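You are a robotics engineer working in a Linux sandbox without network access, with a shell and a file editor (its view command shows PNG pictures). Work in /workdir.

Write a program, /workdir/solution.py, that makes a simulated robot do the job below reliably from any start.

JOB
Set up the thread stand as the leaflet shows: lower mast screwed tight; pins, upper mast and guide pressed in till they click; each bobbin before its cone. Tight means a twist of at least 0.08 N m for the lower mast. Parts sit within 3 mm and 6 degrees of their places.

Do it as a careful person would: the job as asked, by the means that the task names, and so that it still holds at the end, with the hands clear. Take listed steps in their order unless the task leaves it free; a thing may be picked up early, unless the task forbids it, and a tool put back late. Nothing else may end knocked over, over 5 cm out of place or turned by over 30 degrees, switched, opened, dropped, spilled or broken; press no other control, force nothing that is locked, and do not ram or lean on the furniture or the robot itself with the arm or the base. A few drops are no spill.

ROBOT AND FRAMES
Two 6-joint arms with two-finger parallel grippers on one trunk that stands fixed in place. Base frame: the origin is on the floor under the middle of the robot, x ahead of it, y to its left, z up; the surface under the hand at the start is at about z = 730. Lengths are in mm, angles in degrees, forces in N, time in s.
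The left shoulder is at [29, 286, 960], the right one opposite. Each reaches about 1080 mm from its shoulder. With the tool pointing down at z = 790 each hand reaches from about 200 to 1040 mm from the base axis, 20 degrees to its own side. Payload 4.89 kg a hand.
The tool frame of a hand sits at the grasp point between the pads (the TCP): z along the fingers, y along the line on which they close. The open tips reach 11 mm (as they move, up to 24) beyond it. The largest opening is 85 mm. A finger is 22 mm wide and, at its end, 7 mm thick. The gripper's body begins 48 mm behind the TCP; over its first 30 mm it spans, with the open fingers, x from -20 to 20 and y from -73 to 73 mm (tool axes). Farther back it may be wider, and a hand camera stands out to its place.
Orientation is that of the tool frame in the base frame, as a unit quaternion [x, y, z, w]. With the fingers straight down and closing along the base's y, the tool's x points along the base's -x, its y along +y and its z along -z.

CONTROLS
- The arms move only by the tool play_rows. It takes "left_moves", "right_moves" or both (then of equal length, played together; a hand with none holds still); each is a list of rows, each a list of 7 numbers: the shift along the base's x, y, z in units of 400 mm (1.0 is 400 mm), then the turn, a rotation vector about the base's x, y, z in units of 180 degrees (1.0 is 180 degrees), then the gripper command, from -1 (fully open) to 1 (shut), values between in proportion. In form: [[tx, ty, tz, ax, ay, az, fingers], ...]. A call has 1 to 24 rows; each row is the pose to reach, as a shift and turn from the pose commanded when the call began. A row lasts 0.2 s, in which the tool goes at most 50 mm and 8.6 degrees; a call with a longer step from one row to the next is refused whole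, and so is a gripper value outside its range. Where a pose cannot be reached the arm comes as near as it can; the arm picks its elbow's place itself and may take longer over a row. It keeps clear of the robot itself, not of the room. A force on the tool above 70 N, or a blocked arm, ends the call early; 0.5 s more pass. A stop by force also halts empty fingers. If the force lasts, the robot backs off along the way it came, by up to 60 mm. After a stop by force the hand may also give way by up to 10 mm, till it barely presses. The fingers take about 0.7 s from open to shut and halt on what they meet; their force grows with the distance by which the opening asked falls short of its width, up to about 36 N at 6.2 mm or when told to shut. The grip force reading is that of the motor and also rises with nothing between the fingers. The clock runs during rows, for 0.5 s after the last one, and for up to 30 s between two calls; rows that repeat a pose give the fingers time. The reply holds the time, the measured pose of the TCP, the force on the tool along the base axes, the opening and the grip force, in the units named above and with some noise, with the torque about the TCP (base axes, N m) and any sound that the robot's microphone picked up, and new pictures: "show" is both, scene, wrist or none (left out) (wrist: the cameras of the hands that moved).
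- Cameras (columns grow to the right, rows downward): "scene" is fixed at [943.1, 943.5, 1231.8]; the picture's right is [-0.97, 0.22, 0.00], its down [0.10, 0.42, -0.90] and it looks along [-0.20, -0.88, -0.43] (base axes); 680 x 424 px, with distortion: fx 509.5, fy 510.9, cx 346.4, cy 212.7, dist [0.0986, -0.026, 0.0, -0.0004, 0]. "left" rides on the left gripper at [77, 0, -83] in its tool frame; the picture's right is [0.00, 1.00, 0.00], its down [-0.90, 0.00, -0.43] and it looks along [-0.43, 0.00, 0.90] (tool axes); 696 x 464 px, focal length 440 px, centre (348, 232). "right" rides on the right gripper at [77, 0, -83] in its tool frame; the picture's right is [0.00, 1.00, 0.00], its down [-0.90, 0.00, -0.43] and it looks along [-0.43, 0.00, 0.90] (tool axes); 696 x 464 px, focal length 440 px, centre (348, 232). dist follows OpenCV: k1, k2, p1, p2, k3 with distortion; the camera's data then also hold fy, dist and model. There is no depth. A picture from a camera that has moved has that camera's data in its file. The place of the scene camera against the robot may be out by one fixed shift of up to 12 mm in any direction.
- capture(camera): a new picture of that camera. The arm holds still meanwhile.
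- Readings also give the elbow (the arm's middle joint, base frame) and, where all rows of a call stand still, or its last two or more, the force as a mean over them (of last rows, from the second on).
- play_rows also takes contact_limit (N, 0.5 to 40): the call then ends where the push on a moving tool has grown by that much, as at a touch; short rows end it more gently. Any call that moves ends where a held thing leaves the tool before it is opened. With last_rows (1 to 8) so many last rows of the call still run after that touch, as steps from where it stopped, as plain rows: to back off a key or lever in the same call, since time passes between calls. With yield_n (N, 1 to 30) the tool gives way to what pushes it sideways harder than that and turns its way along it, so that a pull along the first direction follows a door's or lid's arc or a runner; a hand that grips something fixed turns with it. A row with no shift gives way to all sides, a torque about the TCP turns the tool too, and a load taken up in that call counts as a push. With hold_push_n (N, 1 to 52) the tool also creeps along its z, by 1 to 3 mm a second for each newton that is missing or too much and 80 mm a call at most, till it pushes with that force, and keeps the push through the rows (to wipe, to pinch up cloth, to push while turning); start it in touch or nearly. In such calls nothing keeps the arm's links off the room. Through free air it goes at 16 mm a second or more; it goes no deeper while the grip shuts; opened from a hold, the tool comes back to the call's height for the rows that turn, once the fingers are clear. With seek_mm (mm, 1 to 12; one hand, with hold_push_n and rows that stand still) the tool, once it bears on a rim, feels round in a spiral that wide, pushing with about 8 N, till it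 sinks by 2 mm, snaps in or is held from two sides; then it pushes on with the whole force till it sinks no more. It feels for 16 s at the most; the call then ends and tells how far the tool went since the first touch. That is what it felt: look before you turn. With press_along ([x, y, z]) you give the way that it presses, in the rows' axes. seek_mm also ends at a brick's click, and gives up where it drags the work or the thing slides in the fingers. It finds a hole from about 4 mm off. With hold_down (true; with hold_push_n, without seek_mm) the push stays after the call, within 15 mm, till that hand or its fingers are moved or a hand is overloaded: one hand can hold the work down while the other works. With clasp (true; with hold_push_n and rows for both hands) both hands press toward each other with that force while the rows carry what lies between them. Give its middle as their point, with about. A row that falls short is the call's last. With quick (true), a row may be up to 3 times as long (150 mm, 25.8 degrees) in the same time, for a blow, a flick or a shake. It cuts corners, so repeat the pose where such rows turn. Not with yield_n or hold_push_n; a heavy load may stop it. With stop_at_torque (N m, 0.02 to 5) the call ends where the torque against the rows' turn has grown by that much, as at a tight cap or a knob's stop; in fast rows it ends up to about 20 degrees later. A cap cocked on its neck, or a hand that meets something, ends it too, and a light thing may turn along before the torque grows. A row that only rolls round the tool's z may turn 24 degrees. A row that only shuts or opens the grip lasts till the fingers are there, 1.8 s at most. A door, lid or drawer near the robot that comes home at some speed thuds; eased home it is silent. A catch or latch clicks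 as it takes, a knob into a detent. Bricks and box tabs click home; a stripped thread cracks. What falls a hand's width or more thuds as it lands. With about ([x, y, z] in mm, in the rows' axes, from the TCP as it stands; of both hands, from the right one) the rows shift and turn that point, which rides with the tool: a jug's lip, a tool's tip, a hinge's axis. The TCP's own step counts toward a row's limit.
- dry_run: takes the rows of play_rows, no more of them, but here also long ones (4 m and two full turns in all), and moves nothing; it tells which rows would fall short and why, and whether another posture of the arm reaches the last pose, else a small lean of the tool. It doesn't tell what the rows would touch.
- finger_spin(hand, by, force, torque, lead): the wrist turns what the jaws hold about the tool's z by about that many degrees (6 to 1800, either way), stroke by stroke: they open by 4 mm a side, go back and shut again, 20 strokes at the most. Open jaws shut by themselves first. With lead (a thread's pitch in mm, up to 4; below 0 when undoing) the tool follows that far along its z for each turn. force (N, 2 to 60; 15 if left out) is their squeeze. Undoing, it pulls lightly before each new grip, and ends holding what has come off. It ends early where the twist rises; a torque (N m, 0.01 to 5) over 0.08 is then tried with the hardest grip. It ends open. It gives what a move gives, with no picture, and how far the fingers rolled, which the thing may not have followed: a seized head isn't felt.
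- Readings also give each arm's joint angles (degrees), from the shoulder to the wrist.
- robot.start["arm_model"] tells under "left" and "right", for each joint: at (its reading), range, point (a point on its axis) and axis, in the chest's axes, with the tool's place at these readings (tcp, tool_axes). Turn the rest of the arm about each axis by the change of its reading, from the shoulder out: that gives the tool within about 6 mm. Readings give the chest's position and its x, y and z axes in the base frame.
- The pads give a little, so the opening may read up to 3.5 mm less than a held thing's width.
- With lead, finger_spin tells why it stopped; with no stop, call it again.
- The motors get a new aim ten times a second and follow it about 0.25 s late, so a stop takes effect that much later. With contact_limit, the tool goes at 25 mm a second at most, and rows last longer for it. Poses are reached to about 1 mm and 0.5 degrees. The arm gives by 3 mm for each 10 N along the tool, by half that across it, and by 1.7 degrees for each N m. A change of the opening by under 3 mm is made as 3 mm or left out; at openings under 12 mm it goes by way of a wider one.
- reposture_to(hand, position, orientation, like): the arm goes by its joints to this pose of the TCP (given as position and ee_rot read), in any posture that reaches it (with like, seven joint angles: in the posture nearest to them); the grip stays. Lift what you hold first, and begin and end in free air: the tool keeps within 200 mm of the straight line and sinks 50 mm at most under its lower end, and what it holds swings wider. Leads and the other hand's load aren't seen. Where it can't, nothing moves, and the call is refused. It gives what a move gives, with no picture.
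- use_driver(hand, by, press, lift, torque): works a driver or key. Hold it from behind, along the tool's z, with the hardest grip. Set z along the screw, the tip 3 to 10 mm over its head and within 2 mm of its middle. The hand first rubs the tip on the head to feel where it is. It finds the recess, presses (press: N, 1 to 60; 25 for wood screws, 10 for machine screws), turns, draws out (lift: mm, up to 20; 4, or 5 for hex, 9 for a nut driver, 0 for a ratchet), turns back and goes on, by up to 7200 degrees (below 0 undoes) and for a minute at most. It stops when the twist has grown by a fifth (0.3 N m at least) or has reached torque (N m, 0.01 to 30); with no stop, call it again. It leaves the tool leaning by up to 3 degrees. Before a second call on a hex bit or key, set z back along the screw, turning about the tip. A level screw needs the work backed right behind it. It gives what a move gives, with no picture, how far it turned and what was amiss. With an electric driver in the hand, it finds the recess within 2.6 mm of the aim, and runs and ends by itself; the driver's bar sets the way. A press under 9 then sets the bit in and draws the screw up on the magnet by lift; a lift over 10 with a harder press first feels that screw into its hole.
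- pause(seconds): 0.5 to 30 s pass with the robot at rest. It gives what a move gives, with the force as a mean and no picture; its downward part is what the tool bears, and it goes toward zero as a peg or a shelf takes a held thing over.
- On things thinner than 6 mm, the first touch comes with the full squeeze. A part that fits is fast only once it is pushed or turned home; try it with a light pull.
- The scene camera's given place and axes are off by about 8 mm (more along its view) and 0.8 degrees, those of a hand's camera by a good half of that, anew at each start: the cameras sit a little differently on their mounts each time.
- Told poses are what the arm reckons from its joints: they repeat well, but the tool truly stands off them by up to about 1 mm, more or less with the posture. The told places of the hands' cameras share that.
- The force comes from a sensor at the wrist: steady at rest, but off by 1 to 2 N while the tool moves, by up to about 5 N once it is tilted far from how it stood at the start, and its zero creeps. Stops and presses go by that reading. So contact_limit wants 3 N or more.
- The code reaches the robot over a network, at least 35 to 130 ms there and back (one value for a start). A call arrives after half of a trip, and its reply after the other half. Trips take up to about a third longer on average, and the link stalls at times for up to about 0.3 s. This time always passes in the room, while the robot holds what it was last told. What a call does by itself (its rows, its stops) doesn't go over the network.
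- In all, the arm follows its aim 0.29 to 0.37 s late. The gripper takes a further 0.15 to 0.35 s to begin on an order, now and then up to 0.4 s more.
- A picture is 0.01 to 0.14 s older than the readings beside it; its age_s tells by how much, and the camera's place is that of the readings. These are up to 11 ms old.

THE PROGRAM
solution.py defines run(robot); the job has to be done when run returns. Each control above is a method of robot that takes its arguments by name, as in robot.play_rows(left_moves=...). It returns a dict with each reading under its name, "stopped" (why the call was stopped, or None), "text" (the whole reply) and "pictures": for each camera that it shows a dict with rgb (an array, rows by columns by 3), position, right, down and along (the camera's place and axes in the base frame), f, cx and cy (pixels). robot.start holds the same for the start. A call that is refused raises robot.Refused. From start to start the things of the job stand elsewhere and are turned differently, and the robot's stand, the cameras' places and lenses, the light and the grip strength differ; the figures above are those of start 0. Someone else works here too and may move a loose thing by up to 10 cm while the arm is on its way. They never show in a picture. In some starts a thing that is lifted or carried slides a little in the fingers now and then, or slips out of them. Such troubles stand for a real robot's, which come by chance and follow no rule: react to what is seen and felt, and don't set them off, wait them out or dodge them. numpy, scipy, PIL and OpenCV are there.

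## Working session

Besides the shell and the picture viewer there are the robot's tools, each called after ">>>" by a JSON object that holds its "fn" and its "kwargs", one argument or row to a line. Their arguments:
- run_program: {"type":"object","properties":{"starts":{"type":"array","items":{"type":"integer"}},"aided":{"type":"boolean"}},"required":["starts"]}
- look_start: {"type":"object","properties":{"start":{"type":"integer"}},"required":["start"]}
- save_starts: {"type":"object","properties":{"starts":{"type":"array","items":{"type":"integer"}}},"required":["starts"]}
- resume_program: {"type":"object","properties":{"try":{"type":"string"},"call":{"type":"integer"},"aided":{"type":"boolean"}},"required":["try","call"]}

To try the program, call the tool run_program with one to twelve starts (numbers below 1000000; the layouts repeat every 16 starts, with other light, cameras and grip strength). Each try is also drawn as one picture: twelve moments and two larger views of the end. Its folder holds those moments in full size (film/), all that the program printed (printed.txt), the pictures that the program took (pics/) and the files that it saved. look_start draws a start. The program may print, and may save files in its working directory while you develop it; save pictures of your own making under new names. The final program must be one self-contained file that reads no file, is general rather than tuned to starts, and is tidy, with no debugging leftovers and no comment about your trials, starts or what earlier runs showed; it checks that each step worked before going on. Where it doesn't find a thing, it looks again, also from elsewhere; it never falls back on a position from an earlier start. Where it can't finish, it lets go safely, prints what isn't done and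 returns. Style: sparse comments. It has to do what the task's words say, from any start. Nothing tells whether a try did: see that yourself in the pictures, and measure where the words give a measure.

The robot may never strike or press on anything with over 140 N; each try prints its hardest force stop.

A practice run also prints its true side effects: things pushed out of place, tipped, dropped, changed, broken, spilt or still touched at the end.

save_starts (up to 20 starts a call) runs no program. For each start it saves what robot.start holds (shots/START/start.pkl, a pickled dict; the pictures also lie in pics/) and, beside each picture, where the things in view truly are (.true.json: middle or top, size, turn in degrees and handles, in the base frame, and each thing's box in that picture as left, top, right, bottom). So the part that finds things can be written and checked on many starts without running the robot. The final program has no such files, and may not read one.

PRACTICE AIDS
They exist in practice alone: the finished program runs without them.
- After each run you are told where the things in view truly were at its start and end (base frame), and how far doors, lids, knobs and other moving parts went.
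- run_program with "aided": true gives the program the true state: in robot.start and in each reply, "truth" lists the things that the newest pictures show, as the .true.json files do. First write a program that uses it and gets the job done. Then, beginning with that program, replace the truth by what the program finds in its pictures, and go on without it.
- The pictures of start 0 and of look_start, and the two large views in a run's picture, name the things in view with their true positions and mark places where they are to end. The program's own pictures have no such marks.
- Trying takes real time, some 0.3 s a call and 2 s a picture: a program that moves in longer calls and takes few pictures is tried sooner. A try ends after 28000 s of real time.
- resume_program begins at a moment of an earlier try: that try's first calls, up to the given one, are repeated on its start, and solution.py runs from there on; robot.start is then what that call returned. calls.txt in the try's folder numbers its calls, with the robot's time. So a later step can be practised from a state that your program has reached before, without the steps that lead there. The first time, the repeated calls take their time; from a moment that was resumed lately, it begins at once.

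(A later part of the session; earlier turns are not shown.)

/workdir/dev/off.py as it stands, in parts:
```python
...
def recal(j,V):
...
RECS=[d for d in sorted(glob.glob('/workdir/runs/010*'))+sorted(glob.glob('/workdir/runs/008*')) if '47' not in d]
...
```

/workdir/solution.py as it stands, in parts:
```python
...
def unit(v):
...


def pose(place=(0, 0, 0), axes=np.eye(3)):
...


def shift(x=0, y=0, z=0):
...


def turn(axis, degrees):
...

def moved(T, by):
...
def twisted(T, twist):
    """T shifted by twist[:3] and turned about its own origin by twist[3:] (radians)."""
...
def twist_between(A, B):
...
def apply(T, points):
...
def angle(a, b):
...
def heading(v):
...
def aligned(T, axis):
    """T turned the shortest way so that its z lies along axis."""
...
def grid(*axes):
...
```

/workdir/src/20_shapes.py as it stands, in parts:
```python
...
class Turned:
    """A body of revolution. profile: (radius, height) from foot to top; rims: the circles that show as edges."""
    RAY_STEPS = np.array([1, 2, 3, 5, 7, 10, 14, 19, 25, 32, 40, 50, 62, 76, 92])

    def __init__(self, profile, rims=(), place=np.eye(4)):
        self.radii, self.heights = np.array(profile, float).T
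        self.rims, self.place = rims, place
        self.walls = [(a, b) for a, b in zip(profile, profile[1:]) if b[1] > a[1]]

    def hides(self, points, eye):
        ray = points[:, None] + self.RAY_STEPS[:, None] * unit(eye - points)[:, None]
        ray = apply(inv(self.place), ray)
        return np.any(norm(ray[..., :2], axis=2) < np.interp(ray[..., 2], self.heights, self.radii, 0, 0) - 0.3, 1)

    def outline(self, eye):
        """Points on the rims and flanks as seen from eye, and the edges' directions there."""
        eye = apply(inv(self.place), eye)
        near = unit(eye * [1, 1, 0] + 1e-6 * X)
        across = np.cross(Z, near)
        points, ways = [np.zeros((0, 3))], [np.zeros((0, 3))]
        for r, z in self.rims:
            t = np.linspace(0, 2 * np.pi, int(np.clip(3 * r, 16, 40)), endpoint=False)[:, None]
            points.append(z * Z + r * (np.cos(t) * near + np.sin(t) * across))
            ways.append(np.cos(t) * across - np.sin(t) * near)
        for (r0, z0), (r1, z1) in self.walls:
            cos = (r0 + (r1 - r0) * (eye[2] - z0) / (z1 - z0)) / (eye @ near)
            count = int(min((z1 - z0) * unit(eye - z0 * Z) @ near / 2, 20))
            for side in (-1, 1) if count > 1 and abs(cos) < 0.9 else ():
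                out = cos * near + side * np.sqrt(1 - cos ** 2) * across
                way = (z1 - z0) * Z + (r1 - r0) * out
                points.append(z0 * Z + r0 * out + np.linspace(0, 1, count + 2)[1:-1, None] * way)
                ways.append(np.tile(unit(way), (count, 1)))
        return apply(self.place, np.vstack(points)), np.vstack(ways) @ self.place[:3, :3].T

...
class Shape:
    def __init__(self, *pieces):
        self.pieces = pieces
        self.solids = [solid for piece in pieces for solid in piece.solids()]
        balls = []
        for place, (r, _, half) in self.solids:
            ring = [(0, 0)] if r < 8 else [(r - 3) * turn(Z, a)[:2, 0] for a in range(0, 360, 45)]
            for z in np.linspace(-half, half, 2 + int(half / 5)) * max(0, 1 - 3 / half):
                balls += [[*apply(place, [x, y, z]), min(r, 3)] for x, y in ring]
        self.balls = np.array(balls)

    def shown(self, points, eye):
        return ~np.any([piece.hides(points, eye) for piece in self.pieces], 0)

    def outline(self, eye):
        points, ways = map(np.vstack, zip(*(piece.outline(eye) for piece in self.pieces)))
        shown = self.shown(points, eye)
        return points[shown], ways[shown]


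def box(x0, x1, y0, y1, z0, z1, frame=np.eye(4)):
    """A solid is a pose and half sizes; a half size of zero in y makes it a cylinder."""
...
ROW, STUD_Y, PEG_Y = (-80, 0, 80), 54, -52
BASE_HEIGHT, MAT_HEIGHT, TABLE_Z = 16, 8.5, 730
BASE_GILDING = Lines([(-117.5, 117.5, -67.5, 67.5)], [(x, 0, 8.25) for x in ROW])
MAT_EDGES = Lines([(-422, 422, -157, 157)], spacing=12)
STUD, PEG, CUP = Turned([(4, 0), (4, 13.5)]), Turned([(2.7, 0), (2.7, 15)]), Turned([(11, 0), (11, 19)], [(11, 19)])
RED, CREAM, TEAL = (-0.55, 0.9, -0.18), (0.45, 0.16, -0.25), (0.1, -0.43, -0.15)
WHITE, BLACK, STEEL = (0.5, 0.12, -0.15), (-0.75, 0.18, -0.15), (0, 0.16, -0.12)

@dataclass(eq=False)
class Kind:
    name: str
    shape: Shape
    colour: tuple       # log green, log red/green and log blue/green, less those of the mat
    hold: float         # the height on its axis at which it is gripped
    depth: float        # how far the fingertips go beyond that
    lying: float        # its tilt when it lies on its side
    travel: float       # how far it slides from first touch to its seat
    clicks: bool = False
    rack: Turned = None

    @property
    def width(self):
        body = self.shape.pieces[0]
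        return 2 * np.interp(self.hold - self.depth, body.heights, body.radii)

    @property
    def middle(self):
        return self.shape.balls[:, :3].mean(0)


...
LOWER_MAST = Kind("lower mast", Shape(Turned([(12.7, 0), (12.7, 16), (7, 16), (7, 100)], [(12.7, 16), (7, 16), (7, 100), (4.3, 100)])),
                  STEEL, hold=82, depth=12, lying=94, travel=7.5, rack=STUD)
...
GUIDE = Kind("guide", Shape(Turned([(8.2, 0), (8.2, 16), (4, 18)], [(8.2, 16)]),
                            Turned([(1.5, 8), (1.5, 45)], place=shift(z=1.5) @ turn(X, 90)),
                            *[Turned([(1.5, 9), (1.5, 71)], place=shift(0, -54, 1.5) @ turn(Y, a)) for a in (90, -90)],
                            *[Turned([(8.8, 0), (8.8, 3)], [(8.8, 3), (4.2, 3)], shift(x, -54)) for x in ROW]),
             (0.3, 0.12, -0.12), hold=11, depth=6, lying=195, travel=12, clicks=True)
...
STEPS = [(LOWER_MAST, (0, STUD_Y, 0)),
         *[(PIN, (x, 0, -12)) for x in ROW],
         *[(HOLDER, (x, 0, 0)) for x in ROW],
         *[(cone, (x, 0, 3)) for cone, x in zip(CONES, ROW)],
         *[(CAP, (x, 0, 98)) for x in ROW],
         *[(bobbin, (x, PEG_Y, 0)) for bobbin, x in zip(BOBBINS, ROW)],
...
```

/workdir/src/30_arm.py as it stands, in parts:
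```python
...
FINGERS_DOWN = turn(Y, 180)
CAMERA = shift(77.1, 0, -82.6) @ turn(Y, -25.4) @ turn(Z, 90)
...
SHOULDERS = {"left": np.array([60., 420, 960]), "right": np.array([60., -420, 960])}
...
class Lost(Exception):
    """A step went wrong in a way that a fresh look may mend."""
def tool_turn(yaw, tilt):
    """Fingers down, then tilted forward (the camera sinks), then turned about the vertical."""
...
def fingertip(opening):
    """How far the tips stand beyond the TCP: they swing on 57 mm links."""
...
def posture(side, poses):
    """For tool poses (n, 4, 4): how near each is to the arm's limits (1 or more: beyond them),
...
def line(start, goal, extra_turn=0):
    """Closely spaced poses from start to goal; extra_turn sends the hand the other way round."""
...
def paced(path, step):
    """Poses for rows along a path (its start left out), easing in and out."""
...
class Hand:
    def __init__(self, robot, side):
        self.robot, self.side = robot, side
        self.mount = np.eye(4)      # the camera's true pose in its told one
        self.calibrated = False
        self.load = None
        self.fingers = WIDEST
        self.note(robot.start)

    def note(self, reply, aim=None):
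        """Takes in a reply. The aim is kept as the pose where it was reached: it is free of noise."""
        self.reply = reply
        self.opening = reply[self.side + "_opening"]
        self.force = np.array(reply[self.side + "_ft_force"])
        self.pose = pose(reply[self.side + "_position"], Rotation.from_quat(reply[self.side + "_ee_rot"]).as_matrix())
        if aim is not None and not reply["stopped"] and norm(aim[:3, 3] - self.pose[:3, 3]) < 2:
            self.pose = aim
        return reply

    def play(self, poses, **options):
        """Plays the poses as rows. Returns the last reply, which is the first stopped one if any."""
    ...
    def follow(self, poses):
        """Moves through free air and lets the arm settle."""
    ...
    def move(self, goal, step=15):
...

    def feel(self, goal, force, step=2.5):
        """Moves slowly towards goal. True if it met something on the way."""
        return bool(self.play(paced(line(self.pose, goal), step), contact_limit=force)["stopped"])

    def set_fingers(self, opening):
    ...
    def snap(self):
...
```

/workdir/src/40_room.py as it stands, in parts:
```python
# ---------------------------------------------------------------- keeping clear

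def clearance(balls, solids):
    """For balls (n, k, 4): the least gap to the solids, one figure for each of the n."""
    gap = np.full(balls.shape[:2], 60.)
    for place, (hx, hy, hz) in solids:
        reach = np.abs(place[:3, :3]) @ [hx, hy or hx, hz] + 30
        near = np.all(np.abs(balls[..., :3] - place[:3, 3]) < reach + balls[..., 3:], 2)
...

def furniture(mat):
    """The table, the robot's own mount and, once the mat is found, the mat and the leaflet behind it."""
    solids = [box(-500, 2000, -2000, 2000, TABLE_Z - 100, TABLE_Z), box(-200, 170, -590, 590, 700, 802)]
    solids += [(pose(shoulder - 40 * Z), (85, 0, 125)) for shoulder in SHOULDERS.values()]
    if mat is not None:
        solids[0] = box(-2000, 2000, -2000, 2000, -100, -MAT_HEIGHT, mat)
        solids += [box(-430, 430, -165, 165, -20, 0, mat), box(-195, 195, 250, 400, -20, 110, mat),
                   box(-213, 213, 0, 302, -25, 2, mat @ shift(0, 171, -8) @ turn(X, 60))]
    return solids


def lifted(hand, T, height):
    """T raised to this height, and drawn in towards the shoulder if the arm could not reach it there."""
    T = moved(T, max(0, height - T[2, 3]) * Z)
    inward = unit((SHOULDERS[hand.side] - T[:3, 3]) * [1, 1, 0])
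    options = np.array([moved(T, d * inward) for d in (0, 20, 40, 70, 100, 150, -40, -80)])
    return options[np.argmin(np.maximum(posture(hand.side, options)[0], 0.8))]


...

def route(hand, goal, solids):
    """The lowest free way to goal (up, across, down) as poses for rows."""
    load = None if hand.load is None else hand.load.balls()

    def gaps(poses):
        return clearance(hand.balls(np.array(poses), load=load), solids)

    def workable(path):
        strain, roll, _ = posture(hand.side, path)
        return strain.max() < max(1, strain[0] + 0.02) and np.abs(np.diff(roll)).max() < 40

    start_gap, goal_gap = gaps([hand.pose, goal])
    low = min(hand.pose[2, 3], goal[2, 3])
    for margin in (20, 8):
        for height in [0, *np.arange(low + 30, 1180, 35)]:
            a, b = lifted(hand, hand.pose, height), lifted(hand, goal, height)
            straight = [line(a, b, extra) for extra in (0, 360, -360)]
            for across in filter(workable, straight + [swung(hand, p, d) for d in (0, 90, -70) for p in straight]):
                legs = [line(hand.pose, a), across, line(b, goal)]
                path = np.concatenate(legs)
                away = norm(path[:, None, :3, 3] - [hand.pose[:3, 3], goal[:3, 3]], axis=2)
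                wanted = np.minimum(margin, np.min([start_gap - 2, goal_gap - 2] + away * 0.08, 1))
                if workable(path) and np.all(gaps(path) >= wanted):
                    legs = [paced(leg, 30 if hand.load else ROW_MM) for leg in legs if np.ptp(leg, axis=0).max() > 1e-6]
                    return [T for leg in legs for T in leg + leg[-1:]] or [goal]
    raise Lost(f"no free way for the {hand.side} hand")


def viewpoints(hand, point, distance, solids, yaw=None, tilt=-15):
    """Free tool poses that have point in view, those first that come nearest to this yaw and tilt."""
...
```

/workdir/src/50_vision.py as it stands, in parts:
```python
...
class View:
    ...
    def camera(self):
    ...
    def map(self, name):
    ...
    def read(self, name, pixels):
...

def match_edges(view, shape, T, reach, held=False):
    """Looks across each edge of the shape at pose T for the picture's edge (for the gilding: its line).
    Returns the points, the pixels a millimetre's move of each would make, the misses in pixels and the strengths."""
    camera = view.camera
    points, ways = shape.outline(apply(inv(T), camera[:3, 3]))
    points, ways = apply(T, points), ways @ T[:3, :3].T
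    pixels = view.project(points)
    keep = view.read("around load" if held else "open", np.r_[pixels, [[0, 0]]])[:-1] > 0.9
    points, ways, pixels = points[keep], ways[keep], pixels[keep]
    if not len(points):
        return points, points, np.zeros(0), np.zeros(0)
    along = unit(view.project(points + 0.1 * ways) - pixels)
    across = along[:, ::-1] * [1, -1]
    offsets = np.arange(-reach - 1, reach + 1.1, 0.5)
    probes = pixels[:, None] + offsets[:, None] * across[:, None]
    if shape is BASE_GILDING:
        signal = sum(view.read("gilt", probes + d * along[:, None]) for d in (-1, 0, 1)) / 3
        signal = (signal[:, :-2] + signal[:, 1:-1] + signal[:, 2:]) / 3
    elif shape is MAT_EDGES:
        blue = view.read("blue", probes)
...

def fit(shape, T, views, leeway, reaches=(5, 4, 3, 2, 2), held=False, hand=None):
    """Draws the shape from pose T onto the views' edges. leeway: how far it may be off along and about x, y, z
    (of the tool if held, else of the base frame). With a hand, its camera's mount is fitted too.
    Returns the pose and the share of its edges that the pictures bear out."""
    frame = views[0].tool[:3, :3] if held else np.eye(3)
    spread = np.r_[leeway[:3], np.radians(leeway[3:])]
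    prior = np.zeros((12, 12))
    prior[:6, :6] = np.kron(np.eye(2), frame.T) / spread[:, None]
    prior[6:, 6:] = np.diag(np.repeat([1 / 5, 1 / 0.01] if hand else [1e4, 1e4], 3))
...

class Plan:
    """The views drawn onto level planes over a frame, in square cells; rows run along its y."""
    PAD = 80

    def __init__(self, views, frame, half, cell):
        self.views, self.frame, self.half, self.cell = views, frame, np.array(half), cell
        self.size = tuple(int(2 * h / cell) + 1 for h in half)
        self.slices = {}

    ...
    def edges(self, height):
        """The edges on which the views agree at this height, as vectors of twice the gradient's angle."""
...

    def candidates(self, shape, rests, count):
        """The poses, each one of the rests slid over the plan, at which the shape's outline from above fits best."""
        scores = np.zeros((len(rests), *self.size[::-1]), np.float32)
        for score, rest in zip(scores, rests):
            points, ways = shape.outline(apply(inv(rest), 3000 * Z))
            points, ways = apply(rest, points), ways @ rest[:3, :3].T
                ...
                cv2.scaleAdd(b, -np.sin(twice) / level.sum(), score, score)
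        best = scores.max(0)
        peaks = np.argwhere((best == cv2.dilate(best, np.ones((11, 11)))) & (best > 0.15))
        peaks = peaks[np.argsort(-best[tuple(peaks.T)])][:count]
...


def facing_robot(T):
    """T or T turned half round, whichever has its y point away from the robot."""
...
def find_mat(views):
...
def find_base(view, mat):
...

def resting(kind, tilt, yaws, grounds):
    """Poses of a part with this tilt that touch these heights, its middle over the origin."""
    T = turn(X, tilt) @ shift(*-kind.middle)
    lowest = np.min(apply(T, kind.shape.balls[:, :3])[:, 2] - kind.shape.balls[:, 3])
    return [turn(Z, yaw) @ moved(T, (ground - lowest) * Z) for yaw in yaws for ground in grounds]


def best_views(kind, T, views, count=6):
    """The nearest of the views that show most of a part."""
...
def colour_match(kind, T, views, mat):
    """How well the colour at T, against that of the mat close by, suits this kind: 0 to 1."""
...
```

```bash
cd /workdir && cat > dev/build.sh <<'E'
#!/bin/bash
# with tails: keeps the lines marked #D; without: the final program
cd /workdir
if [ $# -gt 0 ]; then cat src/*.py "$@" > solution.py; else cat src/*.py | grep -v '#D$' > solution.py; fi
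python3 -c "import ast;ast.parse(open('solution.py').read())"
E
python3 - <<'E'
s=open('src/20_shapes.py').read()
a=s.index('    RAY_STEPS'); b=s.index('    def outline(self, eye):\n        """Points on the rims')
s=s[:a]+'''
    def __init__(self, profile, rims=(), place=np.eye(4)):
        self.radii, self.heights = np.array(profile, float).T
        self.rims, self.place, self.back = rims, place, inv(place)
        self.walls = [(a, b) for a, b in zip(profile, profile[1:]) if b[1] > a[1]]
        self.levels = np.concatenate([np.linspace(a[1] + 0.3, b[1] - 0.3, 4) for a, b in self.walls])

    def hides(self, points, eye):
        """Tries each line of sight at some levels and where it passes nearest to the axis."""
        points = apply(self.back, points)
        ray = apply(self.back, eye) - points + 1e-6
        nearest = -np.sum((points * ray)[:, :2], 1) / np.sum(ray[:, :2] ** 2, 1)
        f = np.clip(np.c_[nearest, (self.levels - points[:, 2:]) / ray[:, 2:]], 0, 1)
        x, y, z = points.T[..., None] + f * ray.T[..., None]
        inside = np.hypot(x, y) < np.interp(z, self.heights, self.radii, 0, 0) - 0.3
        return np.any(inside & (f * norm(ray, axis=1)[:, None] > 0.8), 1)

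'''+s[b:]
s=s.replace("/ (z1 - z0)) / (eye @ near)","/ (z1 - z0)) / max(eye @ near, 1e-3)")
s=s.replace('''    def shown(self, points, eye):
        return ~np.any([piece.hides(points, eye) for piece in self.pieces], 0)

    def outline(self, eye):
        points, ways = map(np.vstack, zip(*(piece.outline(eye) for piece in self.pieces)))
        shown = self.shown(points, eye)
        return points[shown], ways[shown]
''','''        self.middle = self.balls[:, :3].mean(0)
        self.size = norm(self.balls[:, :3] - self.middle, axis=1).max() + 3
        self.top = pieces[0].heights[-1]

    def balls_at(self, T):
        return np.c_[apply(T, self.balls[:, :3]), self.balls[:, 3]]

    def outline(self, eye):
        points, ways = map(np.vstack, zip(*(piece.outline(eye) for piece in self.pieces)))
        shown = ~np.any([piece.hides(points, eye) for piece in self.pieces], 0)
        return points[shown], ways[shown]


def in_sight(points, eye, things):
    """Which of the points none of the things (shape, pose) hides."""
    shown, rays = np.ones(len(points), bool), unit(points - eye)
    for shape, T in things:
        if len(points) and norm(np.cross(rays, apply(T, shape.middle) - eye), axis=1).min() < shape.size:
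            back = inv(T)
            for piece in shape.pieces:
                shown &= ~piece.hides(apply(back, points), apply(back, eye))
    return shown


def solids_of(things):
    return [(T @ place, half) for shape, T in things for place, half in shape.solids]
''').replace("        self.balls = np.array(balls)\n\n","        self.balls = np.array(balls)\n")
s=s.replace("STUD, PEG, CUP = Turned([(4, 0), (4, 13.5)]), Turned([(2.7, 0), (2.7, 15)]), Turned([(11, 0), (11, 19)], [(11, 19)])\n",
'''STUD = Shape(Turned([(4, 0), (4, 13.5)], [(3.3, 13.5)]))
PEG = Shape(Turned([(2.7, 0), (2.7, 15)], [(2.3, 15)]))
CUP = Shape(Turned([(11, 0), (11, 19)], [(11, 19)]))
''')
s=s.replace("    rack: Turned = None\n","    rack: Shape = None  # what it is stored in or on\n")
s=s.replace('''
    @property
    def middle(self):
        return self.shape.balls[:, :3].mean(0)
''','''

@dataclass(eq=False)
class Part:
    kind: Kind
    pose: np.ndarray = None     # None while it is held or missing
    seated: bool = False


@dataclass
class Load:
    part: Part
    inside: np.ndarray          # the part's pose in the tool frame
    width: float

    def balls(self):
        return self.part.kind.shape.balls_at(self.inside)
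''')
open('src/20_shapes.py','w').write(s)

s=open('src/50_vision.py').read()
s=s.replace("def match_edges(view, shape, T, reach, held=False):","def match_edges(view, shape, T, reach, held, screens):")
s=s.replace('''    keep = view.read("around load" if held else "open", np.r_[pixels, [[0, 0]]])[:-1] > 0.9
''','''    keep = (view.read("around load" if held else "open", pixels) > 0.9) & in_sight(points, camera[:3, 3], screens)
''')
s=s.replace('''    if not len(points):
        return points, points, np.zeros(0), np.zeros(0)
    along''','''    if not len(points):
        return points, points, np.zeros(0), np.zeros(0)
    along''')
a=s.index('def fit('); b=s.index('class Plan:')
s=s[:a]+'''def fit(shape, T, views, leeway, reaches=(5, 4, 3, 2, 2), screens=(), pivot=0, held=False, hand=None):
    """Draws the shape from pose T onto the views' edges. leeway: how far it may be off along and about x, y, z (of the
    tool if held, else of the base frame), turning at the height pivot. With a hand, its camera's mount is fitted too.
    Returns the pose and the share of its edges that the pictures bear out."""
    frame = views[0].tool[:3, :3] if held else np.eye(3)
    spread = np.r_[leeway[:3], np.radians(leeway[3:])]
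    prior = np.zeros((12, 12))
    prior[:6, :6] = np.kron(np.eye(2), frame.T) / spread[:, None]
    prior[6:, 6:] = np.diag(np.repeat([1 / 5, 1 / 0.01] if hand else [1e4, 1e4], 3))
    start = now = T @ shift(z=pivot)
    for reach in reaches:
        rows, misses, strengths = [], [], []
        for view in views:
            points, pull, miss, strength = match_edges(view, shape, now @ shift(z=-pivot), reach, held, screens)
            axes, eye = view.camera[:3, :3], view.camera[:3, 3]
            rows.append(np.c_[pull, np.cross(points - now[:3, 3], pull), -pull @ axes, -np.cross(points - eye, pull) @ axes])
            misses.append(miss)
            strengths.append(strength)
        if sum(map(len, rows)) < 12:
            return T, 0
        rows, misses, strengths = np.vstack(rows), np.concatenate(misses), np.concatenate(strengths)
        back = prior @ np.r_[twist_between(now, start), twist_between(hand.mount, np.eye(4)) if hand else np.zeros(6)]
        step = np.zeros(12)
        for slack in (reach, reach / 2, reach / 4, reach / 4):
            weights = strengths / (1 + ((misses - rows @ step) / slack) ** 2) / 2
            step = np.linalg.solve(rows.T * weights @ rows + prior.T @ prior, rows.T * weights @ misses + prior.T @ back)
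        now = twisted(now, step[:6])
        if hand:
            hand.mount = hand.mount @ twisted(np.eye(4), step[6:])
    return now @ shift(z=-pivot), np.mean(strengths * np.exp(-0.5 * (misses - rows @ step) ** 2))


'''+s[b:]
s=s.replace('''    def candidates(self, shape, rests, count):''','''    def points(self):
        return apply(self.frame, grid(*(np.arange(n) * self.cell - h for n, h in zip(self.size, self.half)), [0]))

    def candidates(self, shape, rests, allowed, count):''')
s=s.replace("        best = scores.max(0)\n","        best = scores.max(0) * allowed.reshape(self.size).T\n").replace("(best > 0.15))","(best > 0.2))")
s=s.replace('''def resting(kind, tilt, yaws, grounds):
    """Poses of a part with this tilt that touch these heights, its middle over the origin."""
    T = turn(X, tilt) @ shift(*-kind.middle)
    lowest = np.min(apply(T, kind.shape.balls[:, :3])[:, 2] - kind.shape.balls[:, 3])
    return [turn(Z, yaw) @ moved(T, (ground - lowest) * Z) for yaw in yaws for ground in grounds]
''','''def resting(shape, tilt, yaw_step, ground):
    """Poses of a shape with this tilt that touch the height ground, its middle over the origin."""
    T = turn(X, tilt) @ shift(*-shape.middle)
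    lowest = min(apply(T @ p.place, np.c_[0 * p.radii, side * p.radii, p.heights])[:, 2].min() for p in shape.pieces for side in (-1, 1))
    return [turn(Z, yaw) @ moved(T, (ground - lowest) * Z) for yaw in range(0, 360, yaw_step)]
''')
open('src/50_vision.py','w').write(s)

s=open('src/40_room.py').read()
a=s.index('def furniture('); b=s.index('def lifted(')
s=s[:a]+'''def furniture(mat):
    """The robot's own mount and the leaflet that stands behind the mat."""
    solids = [box(-200, 170, -590, 590, 700, 802)] + [(pose(shoulder - 40 * Z), (85, 0, 125)) for shoulder in SHOULDERS.values()]
    return solids + [box(-195, 195, 250, 400, -20, 110, mat), box(-213, 213, 0, 302, -25, 2, mat @ shift(0, 171, -8) @ turn(X, 60))]


'''+s[b:]
s=s.replace('''def route(hand, goal, solids):
    """The lowest free way to goal (up, across, down) as poses for rows."""''','''def route(hand, goal, solids, lowest):
    """The lowest free way to goal (up, across, down) as poses for rows."""''')
s=s.replace('''    low = min(hand.pose[2, 3], goal[2, 3])
''','''    low = max(lowest, min(hand.pose[2, 3], goal[2, 3]))
''').replace("for height in [0, *np.arange(low + 30, 1180, 35)]:","for height in np.arange(low, 1180, 25):")
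s+='''def grips(kind):
    """Ways to hold a part, the plainest first: a cost, and the tool's poses in the part's frame all round its axis."""
    options = [(abs(tilt - 2) / 20 + less / 4, tilt, kind.depth - less) for tilt in (*range(-60, 61, 10), -75, 75, -90)
               for less in (0, 2, 4, 7, 10, 13, 16) if kind.depth - less > -4.5]
    for cost, tilt, depth in sorted(options):
        yield cost, SPINS @ shift(z=kind.hold) @ tool_turn(0, tilt) @ shift(z=depth - fingertip(kind.width))


def stance(hand, kind, place, grasps, rise, ground, solids):
    """For each grasp on a part at place: how awkward it is to come in, and to lift the part by rise (inf: not at all)."""
    tools = place @ grasps
    poses = np.array([tools @ shift(z=-d) for d in np.linspace(0, STAND_OFF, 4)] + [shift(z=h) @ tools for h in (rise / 2, rise + 10)])
    strain = posture(hand.side, poses.reshape(-1, 4, 4))[0].reshape(len(poses), -1).max(0)
    cost = np.where(strain < 0.9, 2 * strain ** 2, np.inf)
    fine = np.flatnonzero(strain < 0.9)
    if len(fine):
        cost[fine[clearance(hand.balls(tools[fine], kind.width + 8), ground + solids_of([(kind.shape, place)])) < 1.5]] = np.inf
        fine = np.flatnonzero(np.isfinite(cost))
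    if len(fine):
        gap = clearance(hand.balls(poses[:, fine].reshape(-1, 4, 4), kind.width + SPARE), solids).reshape(len(poses), -1).min(0)
        cost[fine] += np.where(gap > 2.5, 3 * np.maximum(1 - gap / 16, 0) ** 2, np.inf)
    return cost


'''
s=s.replace("keeping clear\n\n","keeping clear\n\nSPINS = np.array([turn(Z, spin) for spin in range(0, 360, 15)])\nSTAND_OFF, SPARE = 70, 16     # how far back the hand takes its last look, and how much wider than a part it opens\n\n\n")
open('src/40_room.py','w').write(s)

s=open('src/30_arm.py').read()
s=s.replace('''        self.reply = reply
''','''        self.reply = reply
        self.clicked |= any(line.startswith("heard") and ("snap" in line or "click" in line) for line in reply["text"].splitlines())
''').replace("        self.calibrated = False\n","        self.calibrated = self.clicked = False\n")
s=s.replace('''        self.force = np.array(reply[self.side + "_ft_force"])\n''','')
s=s.replace('''    def feel(self, goal, force, step=2.5):
        """Moves slowly towards goal. True if it met something on the way."""
        return bool(self.play(paced(line(self.pose, goal), step), contact_limit=force)["stopped"])
''','''    def feel(self, by, force, step=2.5):
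        """Shifts the tool slowly by this much. True if it met something on the way."""
        poses = paced(line(self.pose, moved(self.pose, by)), step)
        return bool(self.play(poses + poses[-1:], contact_limit=force)["stopped"])
''')
open('src/30_arm.py','w').write(s)
E
cat > src/60_job.py <<'E'
# ---------------------------------------------------------------- knowing the table

SURVEY = ((-360, -70), (-360, 130), (-120, 100), (120, 100), (360, 130), (360, -70), (120, -90), (-120, -90))


class Bench:
    """What stands where, and the looking that keeps this up to date."""

    def __init__(self, robot):
        self.robot = robot
        self.hands = [Hand(robot, side) for side in SHOULDERS]
        self.hand = self.mat = self.stand = None
        self.parts = [Part(kind) for kind, _ in STEPS]
        self.racks = []

    def missing(self):
        held = [hand.load.part for hand in self.hands if hand.load]
        return [part for part in self.parts if part.pose is None and part not in held]

    def things(self, but=None):
        things = [(part.kind.shape, part.pose) for part in self.parts if part.pose is not None and part is not but]
        if self.stand is not None:
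            things += [(STUD, self.stand @ shift(0, STUD_Y))] + [(PEG, self.stand @ shift(x, PEG_Y)) for x in ROW]
        return things + self.racks

    def ground(self):
        """The table, the mat and the stand's base."""
        solids = [box(-2000, 2000, -2000, 2000, -100, -MAT_HEIGHT, self.mat), box(-430, 430, -165, 165, -20, 0, self.mat)]
        return solids + ([] if self.stand is None else [box(-123, 123, -73, 73, -BASE_HEIGHT, 0, self.stand)])

    def obstacles(self, hand, but=None):
        solids = furniture(self.mat) + solids_of(self.things(but))
        other = self.hands[hand is self.hands[0]]
        if hand is self.hand:
            solids += [(pose(b[:3]), (b[3] + 15, 0, b[3] + 15)) for b in other.balls(other.pose[None])[0] if b[3] > 20]
        return solids

    def travel(self, goal, hand=None):
        """An empty hand crosses above everything; a load is carried as low as is free."""
        hand = hand or self.hand
        near = norm(goal[:3, 3] - hand.pose[:3, 3]) < 60
        lowest = 0 if near or hand.load and not self.missing() else self.mat[2, 3] + 170
        hand.follow(route(hand, goal, self.ground() + self.obstacles(hand), lowest))

    def look(self, point, distance, **wishes):
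        """A view of point from about this distance, in a list that is empty if the hand can't get one."""
        solids = self.obstacles(self.hand) + [box(-2000, 2000, -2000, 2000, -20, 120, self.mat)]
        for goal in viewpoints(self.hand, point, distance, solids, **wishes)[:4]:
            try:
                self.travel(goal)
                return [self.hand.snap()]
            except Lost:
                continue
        return []

    def survey(self, spots, distance=390, tilt=-28):
        return [view for x, y in spots for view in self.look(apply(self.mat, [x, y, 0]), distance, tilt=tilt)]

    def park(self, hand):
        """Draws the hand in and swings it outwards until it is well away from the mat."""
        side = 1 if hand.side == "left" else -1
        for swing in range(-15, 76, 15):
            goal = shift(*SHOULDERS[hand.side]) @ turn(Z, side * swing) @ shift(400, 0, 170) @ FINGERS_DOWN
            x, y, _ = apply(inv(self.mat), goal[:3, 3])
            if np.hypot(max(abs(x) - 450, 0), max(abs(y - 50) - 230, 0)) > 330:
                break
        if norm(goal[:3, 3] - hand.pose[:3, 3]) > 20:
            self.travel(goal, hand)

    def use(self, hand):
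        if hand is not self.hand:
            self.park(self.hands[hand is self.hands[0]])
            self.hand = hand
        if self.stand is not None and not hand.calibrated:
            self.calibrate(self.survey(((-130, 50), (130, 50), (0, -100))))

    def move_stand(self, stand):
        for part in self.parts:
            if part.seated:
                part.pose = stand @ inv(self.stand) @ part.pose
        self.stand = stand

    def calibrate(self, views):
        """Finds how the camera truly sits on the hand, from views of the base's gilding from all round."""
        middle = self.stand[:3, 3]
        outward = heading(middle - SHOULDERS[self.hand.side])
        for yaw, tilt, distance in ((140, 15, 280), (70, -15, 300), (0, 30, 300), (-70, -15, 300), (-140, 15, 280)):
            views += self.look(middle, distance, yaw=outward + yaw, tilt=tilt)
        stand, support = fit(BASE_GILDING, self.stand, views, (10, 10, 5, 0.05, 0.05, 2), (12, 10, 8, 6, 4, 3, 2, 2),
                             self.things(), hand=self.hand)
        print("calib", self.hand.side, len(views), round(support, 2), stand[:3, 3].round(1), round(heading(stand[:3, 0]), 2))  #D
        if support < 0.5:
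            self.hand.mount = np.eye(4)
            raise Lost(f"the {self.hand.side} camera doesn't see the base well")
        self.move_stand(stand)
        self.hand.calibrated = True

    def get_bearings(self):
        """Finds the mat and the base, looking farther afield if need be, and then the parts."""
        views = [View(self.robot.start["pictures"][hand.side], hand) for hand in self.hands]
        self.mat = find_mat(views)
        for afield in ([], [(600, 600), (650, 100)], [(650, -100), (600, -600)], [(350, 800), (850, 300)]):
            spots = [np.array([x, y, TABLE_Z]) for x, y in afield]
            middle = np.mean(spots, 0) if spots else self.mat[:3, 3]
            self.use(min(self.hands, key=lambda hand: norm(SHOULDERS[hand.side] - middle)))
            views += [view for spot in spots for view in self.look(spot, 520)]
            self.mat = find_mat(views)
            above = self.survey([(0, 0)], 500)
            views += above
            self.mat = find_mat(views)
            stand, support = find_base(above[0], self.mat) if above else (None, 0)
            if support > 0.55:
                break
        else:
            raise Lost("the base is nowhere in sight")
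        self.stand = facing_robot(stand)
        views = above + self.survey(SURVEY)
        self.calibrate(views)
        self.mat[2, 3] = self.stand[2, 3] - BASE_HEIGHT
        self.mat = fit(MAT_EDGES, self.mat, views, (15, 15, 0.01, 0.01, 0.01, 3), (24, 16, 12, 8, 5, 3))[0]
        print("mat", (inv(self.stand) @ self.mat)[:3, 3].round(1))  #D
        self.spot(views)
        if self.missing():
            self.search()

    def level(self, kind, T):
        """T set upright on the table, mat or base if it nearly is so, else None."""
        if angle(T[:3, 2], Z) < (3 if kind.shape.size > 40 else 9):
            for top in self.mat[2, 3] + np.array([-MAT_HEIGHT, 0, BASE_HEIGHT]):
                if abs(T[2, 3] - top) < 2.5:
                    return moved(aligned(T, Z), (top - T[2, 3]) * Z)

    def refit(self, part, T, views, reaches=(5, 4, 3, 2, 2)):
        """A loose part's pose near T by these views, and how well they bear it out."""
        kind, screens = part.kind, self.things(part)
        upright = self.level(kind, T)
        if upright is None:
            return fit(kind.shape, T, views, (3, 3, 3, 5, 5, 5), reaches, screens, kind.shape.middle[2])
        sway = 1.5 if kind.rack else 0.1
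        return fit(kind.shape, T if kind.rack else upright, views, (3, 3, 0.3, sway, sway, 3), reaches, screens)

    def guesses(self, plan, kind, fallen):
        """Likely poses of a part: standing or leaning over an edge, or else fallen."""
        points = plan.points()
        off_mat, off_base = (np.max(abs(apply(inv(frame), points)[:, :2]) - half, 1)
                             for frame, half in ((self.mat, (430, 165)), (self.stand, (123, 73))))
        x, y, _ = apply(inv(self.mat), points).T
        free = (abs(x) > 215) | (y < 172)
        for part in self.parts:
            if part.pose is not None and not part.seated:
                free &= norm((points - apply(part.pose, part.kind.shape.middle))[:, :2], axis=1) > 10
        shape, fine = kind.shape, 3 if kind is GUIDE else 360
        standing = Shape(*shape.pieces, *kind.rack.pieces) if kind.rack else shape
        grounds = [(0, (off_mat < 6) & (off_base > -6), off_base), (-MAT_HEIGHT, off_mat > -12, off_mat), (BASE_HEIGHT, off_base < 6, None)]
        for ground, region, off_step in grounds[:3 if fallen else 1 if kind is GUIDE else 2]:
            tries = [(standing, resting(shape, 0, fine, ground), region)]
            if shape.size < 35 and off_step is not None and (fallen or ground):
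                leaning = resting(shape, 18, 90, ground) + resting(shape, 33, 90, ground)
                tries.append((shape, leaning, region & (off_step < 20)))
            if fallen:
                tries.append((shape, resting(shape, kind.lying, int(np.clip(240 / shape.size, 3, 12)), ground), region))
            for outline, rests, allowed in tries:
                yield from plan.candidates(outline, rests, allowed & free, 12 if outline is not shape else 5)

    def spot(self, views):
        """Finds missing parts in the views, by outline and colour; the best-seen get first claim on a place."""
        plan = Plan(views, self.mat @ shift(0, 45), (500, 270), 2)
        for fallen in (False, True):
            found, seen = [], {}
            for part in {part.kind: part for part in self.missing()}.values():
                kind = part.kind
                if kind.shape not in seen:
                    seen[kind.shape] = []
                    for T in self.guesses(plan, kind, fallen):
                        near = best_views(kind, T, views)
                        screens = self.things() + [(kind.rack, T)] * bool(kind.rack and T[2, 2] > 0.9)
                        T, support = fit(kind.shape, T, near, (4, 4, 3, 6, 6, 4), (5, 4, 3, 2), screens, kind.shape.middle[2])
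                        if support > 0.55:
                            seen[kind.shape].append((T, support, near))
                found += [(support * colour_match(kind, T, near, self.mat) ** 0.5, kind, T, near) for T, support, near in seen[kind.shape]]
            for score, kind, T, near in sorted(found, key=lambda f: -f[0]):
                part = next((part for part in self.missing() if part.kind is kind), None)
                balls = kind.shape.balls_at(T)[None]
                others = [(p.kind.shape, p.pose) for p in self.parts if p.pose is not None]
                if part and score > 0.58 and clearance(balls, solids_of(others))[0] > -2.5 and clearance(balls, self.ground())[0] > -5:
                    part.pose = self.refit(part, T, near)[0]
                    print("  spot", kind.name, round(score, 2), apply(inv(self.stand), part.pose[:3, 3]).round(), round(angle(part.pose[:3, 2], Z)))  #D
                    if kind.rack and T[2, 2] > 0.9 and all(norm(T[:2, 3] - R[:2, 3]) > 10 for _, R in self.racks):
                        self.racks.append((kind.rack, aligned(part.pose, Z)))

    def review(self, views):
        """Checks the loose parts against the views; one that is not where it was becomes missing."""
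        for part in self.parts:
            near = [] if part.pose is None or part.seated else best_views(part.kind, part.pose, views)
            if near:
                T, support = self.refit(part, part.pose, near)
                part.pose = T if support > 0.55 else None

    def search(self, point=None):
        """Looks for what is missing: round point if one is given, then all over the mat, then aslant."""
        rounds = [(SURVEY, 390, -28), (SURVEY, 330, 15)]
        if point is not None:
            middle = apply(inv(self.mat), point)[:2]
            rounds.insert(0, (middle + [(-90, -50), (90, -50), (0, 90)], 330, -28))
        views = []
        for spots, distance, tilt in rounds:
            views += self.survey(spots, distance, tilt)
            self.review(views)
            self.spot(views)
            if not self.missing():
                break


E
cat > src/70_job.py <<'E'
# ---------------------------------------------------------------- the job

PROBES = [np.zeros(3)] + [r * turn(Z, a)[:3, 0] for r, n in ((1.1, 6), (2.2, 10)) for a in np.arange(n) * 360 / n]
TIGHT = 0.16    # N m


class Job(Bench):
    def stance(self, hand, part, place, grasps, rise):
        return stance(hand, part.kind, place, grasps, rise, self.ground(), self.obstacles(hand, part))

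    def plan(self, parts, place, travel):
        """The part, hand and grasp with which one of the parts is best taken to place, or None."""
        best, choice = np.inf, None
        for hand in sorted(self.hands, key=lambda hand: hand is not self.hand):
            for cost, grasps in grips(parts[0].kind):
                cost += 0 if hand is self.hand else 3
                if cost >= best:
                    break
                put = None
                for part in parts:
                    take = self.stance(hand, part, part.pose, grasps, 25)
                    if cost + take.min() < best:
                        put = self.stance(hand, part, place, grasps, travel) if put is None else put
                        eyes = (part.pose @ grasps @ shift(z=-STAND_OFF) @ CAMERA)[:, :3, 3]
                        body = part.kind.shape.balls_at(part.pose)[::3, :3]
                        take += [3 * np.mean(~in_sight(body, eye, self.things(part))) if np.isfinite(t) else 0 for t, eye in zip(take, eyes)]
                        total = cost + take + (put if part.kind is GUIDE else put.min())
                        if total.min() < best:
                            best, choice = total.min(), (part, hand, grasps[total.argmin()])
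        if choice: print("plan", choice[0].kind.name, choice[1].side, "cost %.1f tilt %.0f" % (best, np.degrees(np.arcsin(-choice[2][2, 0]))), "tip %.1f" % (choice[2] @ [0, 0, fingertip(choice[0].kind.width), 1])[2])  #D
        return choice

    def grip(self, part, grasp):
        """Takes a last look at the part from close by, then closes the fingers on it."""
        hand, kind = self.hand, part.kind
        hand.set_fingers(kind.width + SPARE)
        self.travel(part.pose @ grasp @ shift(z=-STAND_OFF))
        T, support = self.refit(part, part.pose, [hand.snap()], (10, 8, 6, 4, 3, 2))
        print("  close look %.2f" % support, (T[:3, 3] - part.pose[:3, 3]).round(1), round(angle(T[:3, 2], part.pose[:3, 2]), 1))  #D
        if support < 0.5:
            raise Lost("it is not where it was")
        part.pose = T if kind is GUIDE else pose(T[:3, 3], aligned(part.pose, T[:3, 2])[:3, :3])
        goal = part.pose @ grasp
        hand.move(goal @ shift(z=-STAND_OFF + 15))
        if hand.feel(goal[:3, 3] - hand.pose[:3, 3], 6, 5) and norm(goal[:3, 3] - hand.pose[:3, 3]) > 2:
            raise Lost("the fingers met something on their way to it")
        hand.set_fingers(0)
        print("  grip %.1f of %.1f" % (hand.opening, kind.width))  #D
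        if not -4.5 < hand.opening - kind.width < 4:
            raise Lost(f"the fingers closed to {hand.opening:.0f} mm, not on it")
        hand.load = Load(part, inv(hand.pose) @ part.pose, hand.opening)

    def take(self, part, grasp):
        self.grip(part, grasp)
        up = part.pose[:3, 2] if part.kind.rack and part.pose[2, 2] > 0.9 else Z
        part.pose = None
        self.hand.move(moved(self.hand.pose, 32 * up), 8)
        self.check_load(self.hand.snap())

    def check_load(self, view):
        """Measures how the part lies in the fingers; between the pads it can only slide and swivel."""
        load = self.hand.load
        kind = load.part.kind

        def fitted(inside, reaches):
            T, support = fit(kind.shape, view.tool @ inside, [view], (2, 0.3, 2, 0.3, 3, 3 if kind is GUIDE else 0.3), reaches,
                             self.things(), kind.hold, held=True)
            return support, inv(view.tool) @ T

        support, inside = fitted(load.inside, (10, 8, 6, 4, 3, 2))
        d = twist_between(load.inside @ shift(z=kind.hold), inside @ shift(z=kind.hold)); print("  in hand %.2f" % support, d[:3].round(1), np.degrees(d[3:]).round(1))  #D
        if support > 0.35:
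            load.inside = inside

    def target(self, place):
        """The tallest thing that stands at place: what a part is put over. None for a hole."""
        things = [(shape, T) for shape, T in self.things() if norm(T[:2, 3] - place[:2, 3]) < 5]
        return max(things, key=lambda thing: thing[1][2, 3] + thing[0].top, default=None)

    def sighting(self, tool, entry):
        """A free pose near tool from which the load doesn't hide the point entry."""
        hand, load = self.hand, self.hand.load
        shifts = grid(range(-40, 41, 20), range(-40, 41, 20), (0, 25, 50))
        poses = np.array([moved(tool, s) for s in shifts[np.argsort(norm(shifts, axis=1))]])
        gaps = clearance(hand.balls(poses, load=load.balls()), self.ground() + self.obstacles(hand))
        ring = entry + 7 * SPINS[::3, :3, 0]
        for T in poses[(gaps > min(gaps[0] - 0.5, 10)) & (posture(hand.side, poses)[0] < 0.95)]:
            x, y, z = apply(inv(T @ CAMERA), ring).T
            things = [(load.part.kind.shape, T @ load.inside)] + [t for t in self.things() if norm(t[1][:2, 3] - entry[:2]) > 5]
            if np.all((abs(x / z) < 0.6) & (y / z > -0.45) & (y / z < 0.1) & in_sight(ring, (T @ CAMERA)[:3, 3], things)):
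                return T
        return tool

    def tool_at(self, place, travel):
        """The best pose of the tool for putting its load at place."""
        hand, load = self.hand, self.hand.load
        grasps = (SPINS[:1] if load.part.kind is GUIDE else SPINS) @ inv(load.inside)
        cost = self.stance(hand, load.part, place, grasps, travel)
        cost += abs(posture(hand.side, place @ grasps)[1] - posture(hand.side, hand.pose[None])[1]) / 200
        return place @ grasps[cost.argmin()] if np.isfinite(cost.min()) else None

    def line_up(self, seat):
        """Brings the load over its seat (in the stand's frame), measuring load and seat in one picture."""
        hand, load = self.hand, self.hand.load
        kind = load.part.kind
        for _ in range(4):
            place = self.stand @ seat
            tool = self.tool_at(place, kind.travel)
            if tool is None:
                raise Lost("it can't be put in place with this grip")
            entry = place[:3, 3] + (kind.travel + 6 * (kind is LOWER_MAST)) * Z
            self.travel(self.sighting(moved(tool, entry - place[:3, 3] + 10 * Z), entry))
            view = hand.snap()
            self.check_load(view)
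            held = view.tool @ load.inside
            screens = self.things() + [(kind.shape, held)]
            stand, support = fit(BASE_GILDING, self.stand, [view], (1.5, 1.5, 1, 0.02, 0.02, 0.2), (8, 6, 4, 3, 2), screens)
            print("  stand %.2f" % support, (stand[:3, 3] - self.stand[:3, 3]).round(1))  #D
            if support > 0.4:
                self.move_stand(stand)
            place = self.stand @ seat
            entry = place[:3, 3] + (kind.travel + 6 * (kind is LOWER_MAST)) * Z
            if target := self.target(place):
                shape, T = target
                others = [thing for thing in self.things() if thing[0] is not shape or norm(thing[1] - T) > 1] + screens[-1:]
                sway = 0.6 if shape.top > 50 else 0.05
                T, seen = fit(shape, T, [view], (0.6, 0.6, 0.1, sway, sway, 0.1), (6, 4, 3, 2), others)
                print("  target %.2f" % seen, (apply(T, shape.top * Z) - entry).round(1))  #D
                if seen > 0.4:
                    entry[:2], support = apply(T, shape.top * Z)[:2], max(support, seen)
            if support < 0.4:
                raise Lost("its seat is not where it was")
            askew = np.degrees(norm(twist_between(held, place)[3:])) if kind is GUIDE else angle(held[:3, 2], Z)
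            if askew < 1.3:
                hand.move(moved(hand.pose, (entry - held[:3, 3]) * [1, 1, 0]), 8)
                return entry
        raise Lost("it doesn't hang straight in the fingers")

    def height(self):
        return (self.hand.pose @ self.hand.load.inside)[2, 3]

    def insert(self, entry, bottom):
        """Feels the load's way in at the height entry, trying round about if it bears on the rim, and pushes it home."""
        hand, kind = self.hand, self.hand.load.part.kind
        hand.clicked = False
        hand.move(moved(hand.pose, (entry + 3 - self.height()) * Z), 8)
        for last, probe in zip(PROBES[:1] + PROBES, PROBES):
            if probe is not last:
                hand.move(moved(hand.pose, (entry + 3 - self.height()) * Z), 4)
                hand.move(moved(hand.pose, probe - last), 4)
            hand.feel((entry - 5 - self.height()) * Z, 4, 1.5)
            print("  probe", probe[:2].round(1), "sunk %.1f" % (entry - self.height()), hand.reply[hand.side + "_ft_force"])  #D
            if self.height() < entry - 2.8:
                break
        else:
            raise Lost("it doesn't go in")
        if self.height() > bottom + 15:
            hand.feel((bottom + 8 - self.height()) * Z, 10, 5)
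            print("  slide left %.1f" % (self.height() - bottom), hand.reply[hand.side + "_ft_force"])  #D
        for force in (22, 30, 38) if kind.clicks else (5, 10):
            hand.feel((bottom - 3 - force / 3 - self.height()) * Z, force, 1.5)
            print("  push", force, "left %.1f" % (self.height() - bottom), hand.clicked, hand.reply[hand.side + "_ft_force"])  #D
            if hand.clicked if kind.clicks else self.height() < bottom + 1.5:
                break

    def let_go(self):
        hand, load = self.hand, self.hand.load
        load.part.pose = hand.pose @ load.inside
        hand.set_fingers(load.width + SPARE)
        hand.move(hand.pose @ shift(z=-STAND_OFF), 12)

    def check_seat(self, part, place, views):
        """Is the part at place by these views? Its pose is kept as they show it."""
        kind = part.kind
        T, support = fit(kind.shape, part.pose, views, (1, 1, 1.5, 1, 1, 2), (8, 6, 4, 3, 2), self.things(part))
        askew = np.degrees(norm(twist_between(T, place)[3:])) if kind is GUIDE else angle(T[:3, 2], Z)
        print("  seat %.2f" % support, (inv(self.stand) @ T)[:3, 3].round(1), "askew %.1f" % askew)  #D
        if support > 0.35:
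            part.pose = T
        return support > 0.35 and norm(T[:3, 3] - place[:3, 3]) < 2.5 and askew < 4

    def tighten(self, part):
        """Grips the lower mast from straight above and screws it down till the twist is there."""
        hand = self.hand
        grasps = SPINS @ shift(z=part.kind.hold) @ FINGERS_DOWN @ shift(z=part.kind.depth - fingertip(part.kind.width))
        part.pose = aligned(part.pose, Z)
        cost = self.stance(hand, part, part.pose, grasps, 0) + abs(posture(hand.side, part.pose @ grasps)[1]) / 100
        self.grip(part, grasps[cost.argmin()])
        hand.load = None
        hand.play(paced(line(hand.pose, hand.pose @ turn(Z, 120)), 10), hold_push_n=5)
        for _ in range(4):
            reply = hand.note(self.robot.finger_spin(hand=hand.side, by=1800, force=20, torque=TIGHT, lead=1.25))
            print("  spin", reply["fingers rolled"], reply["stopped"], hand.pose[:3, 3].round(1))  #D
            if reply["stopped"]:
                break
        hand.set_fingers(part.kind.width + SPARE)
        hand.move(hand.pose @ shift(z=-STAND_OFF), 12)
        part.pose = moved(part.pose, (self.stand[2, 3] + 1 - part.pose[2, 3]) * Z)
        return "torque" in (reply["stopped"] or "")

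    def seat(self, kind, seat):
        parts = [part for part in self.parts if part.kind is kind and part.pose is not None and not part.seated]
        choice = self.plan(parts, self.stand @ seat, kind.travel)
        if not choice:
            raise Lost("no way to take it")
        part, hand, grasp = choice
        self.use(hand)
        self.take(part, grasp)
        entry = self.line_up(seat)
        self.insert(entry[2], entry[2] - kind.travel)
        self.let_go()
        if kind is LOWER_MAST:
            self.tighten(part)
        ok = self.check_seat(part, self.stand @ seat, [hand.snap()])
        print("  OK" if ok else "  NOT OK", "t %.0f" % hand.reply["time_s"])  #D
        part.seated = True


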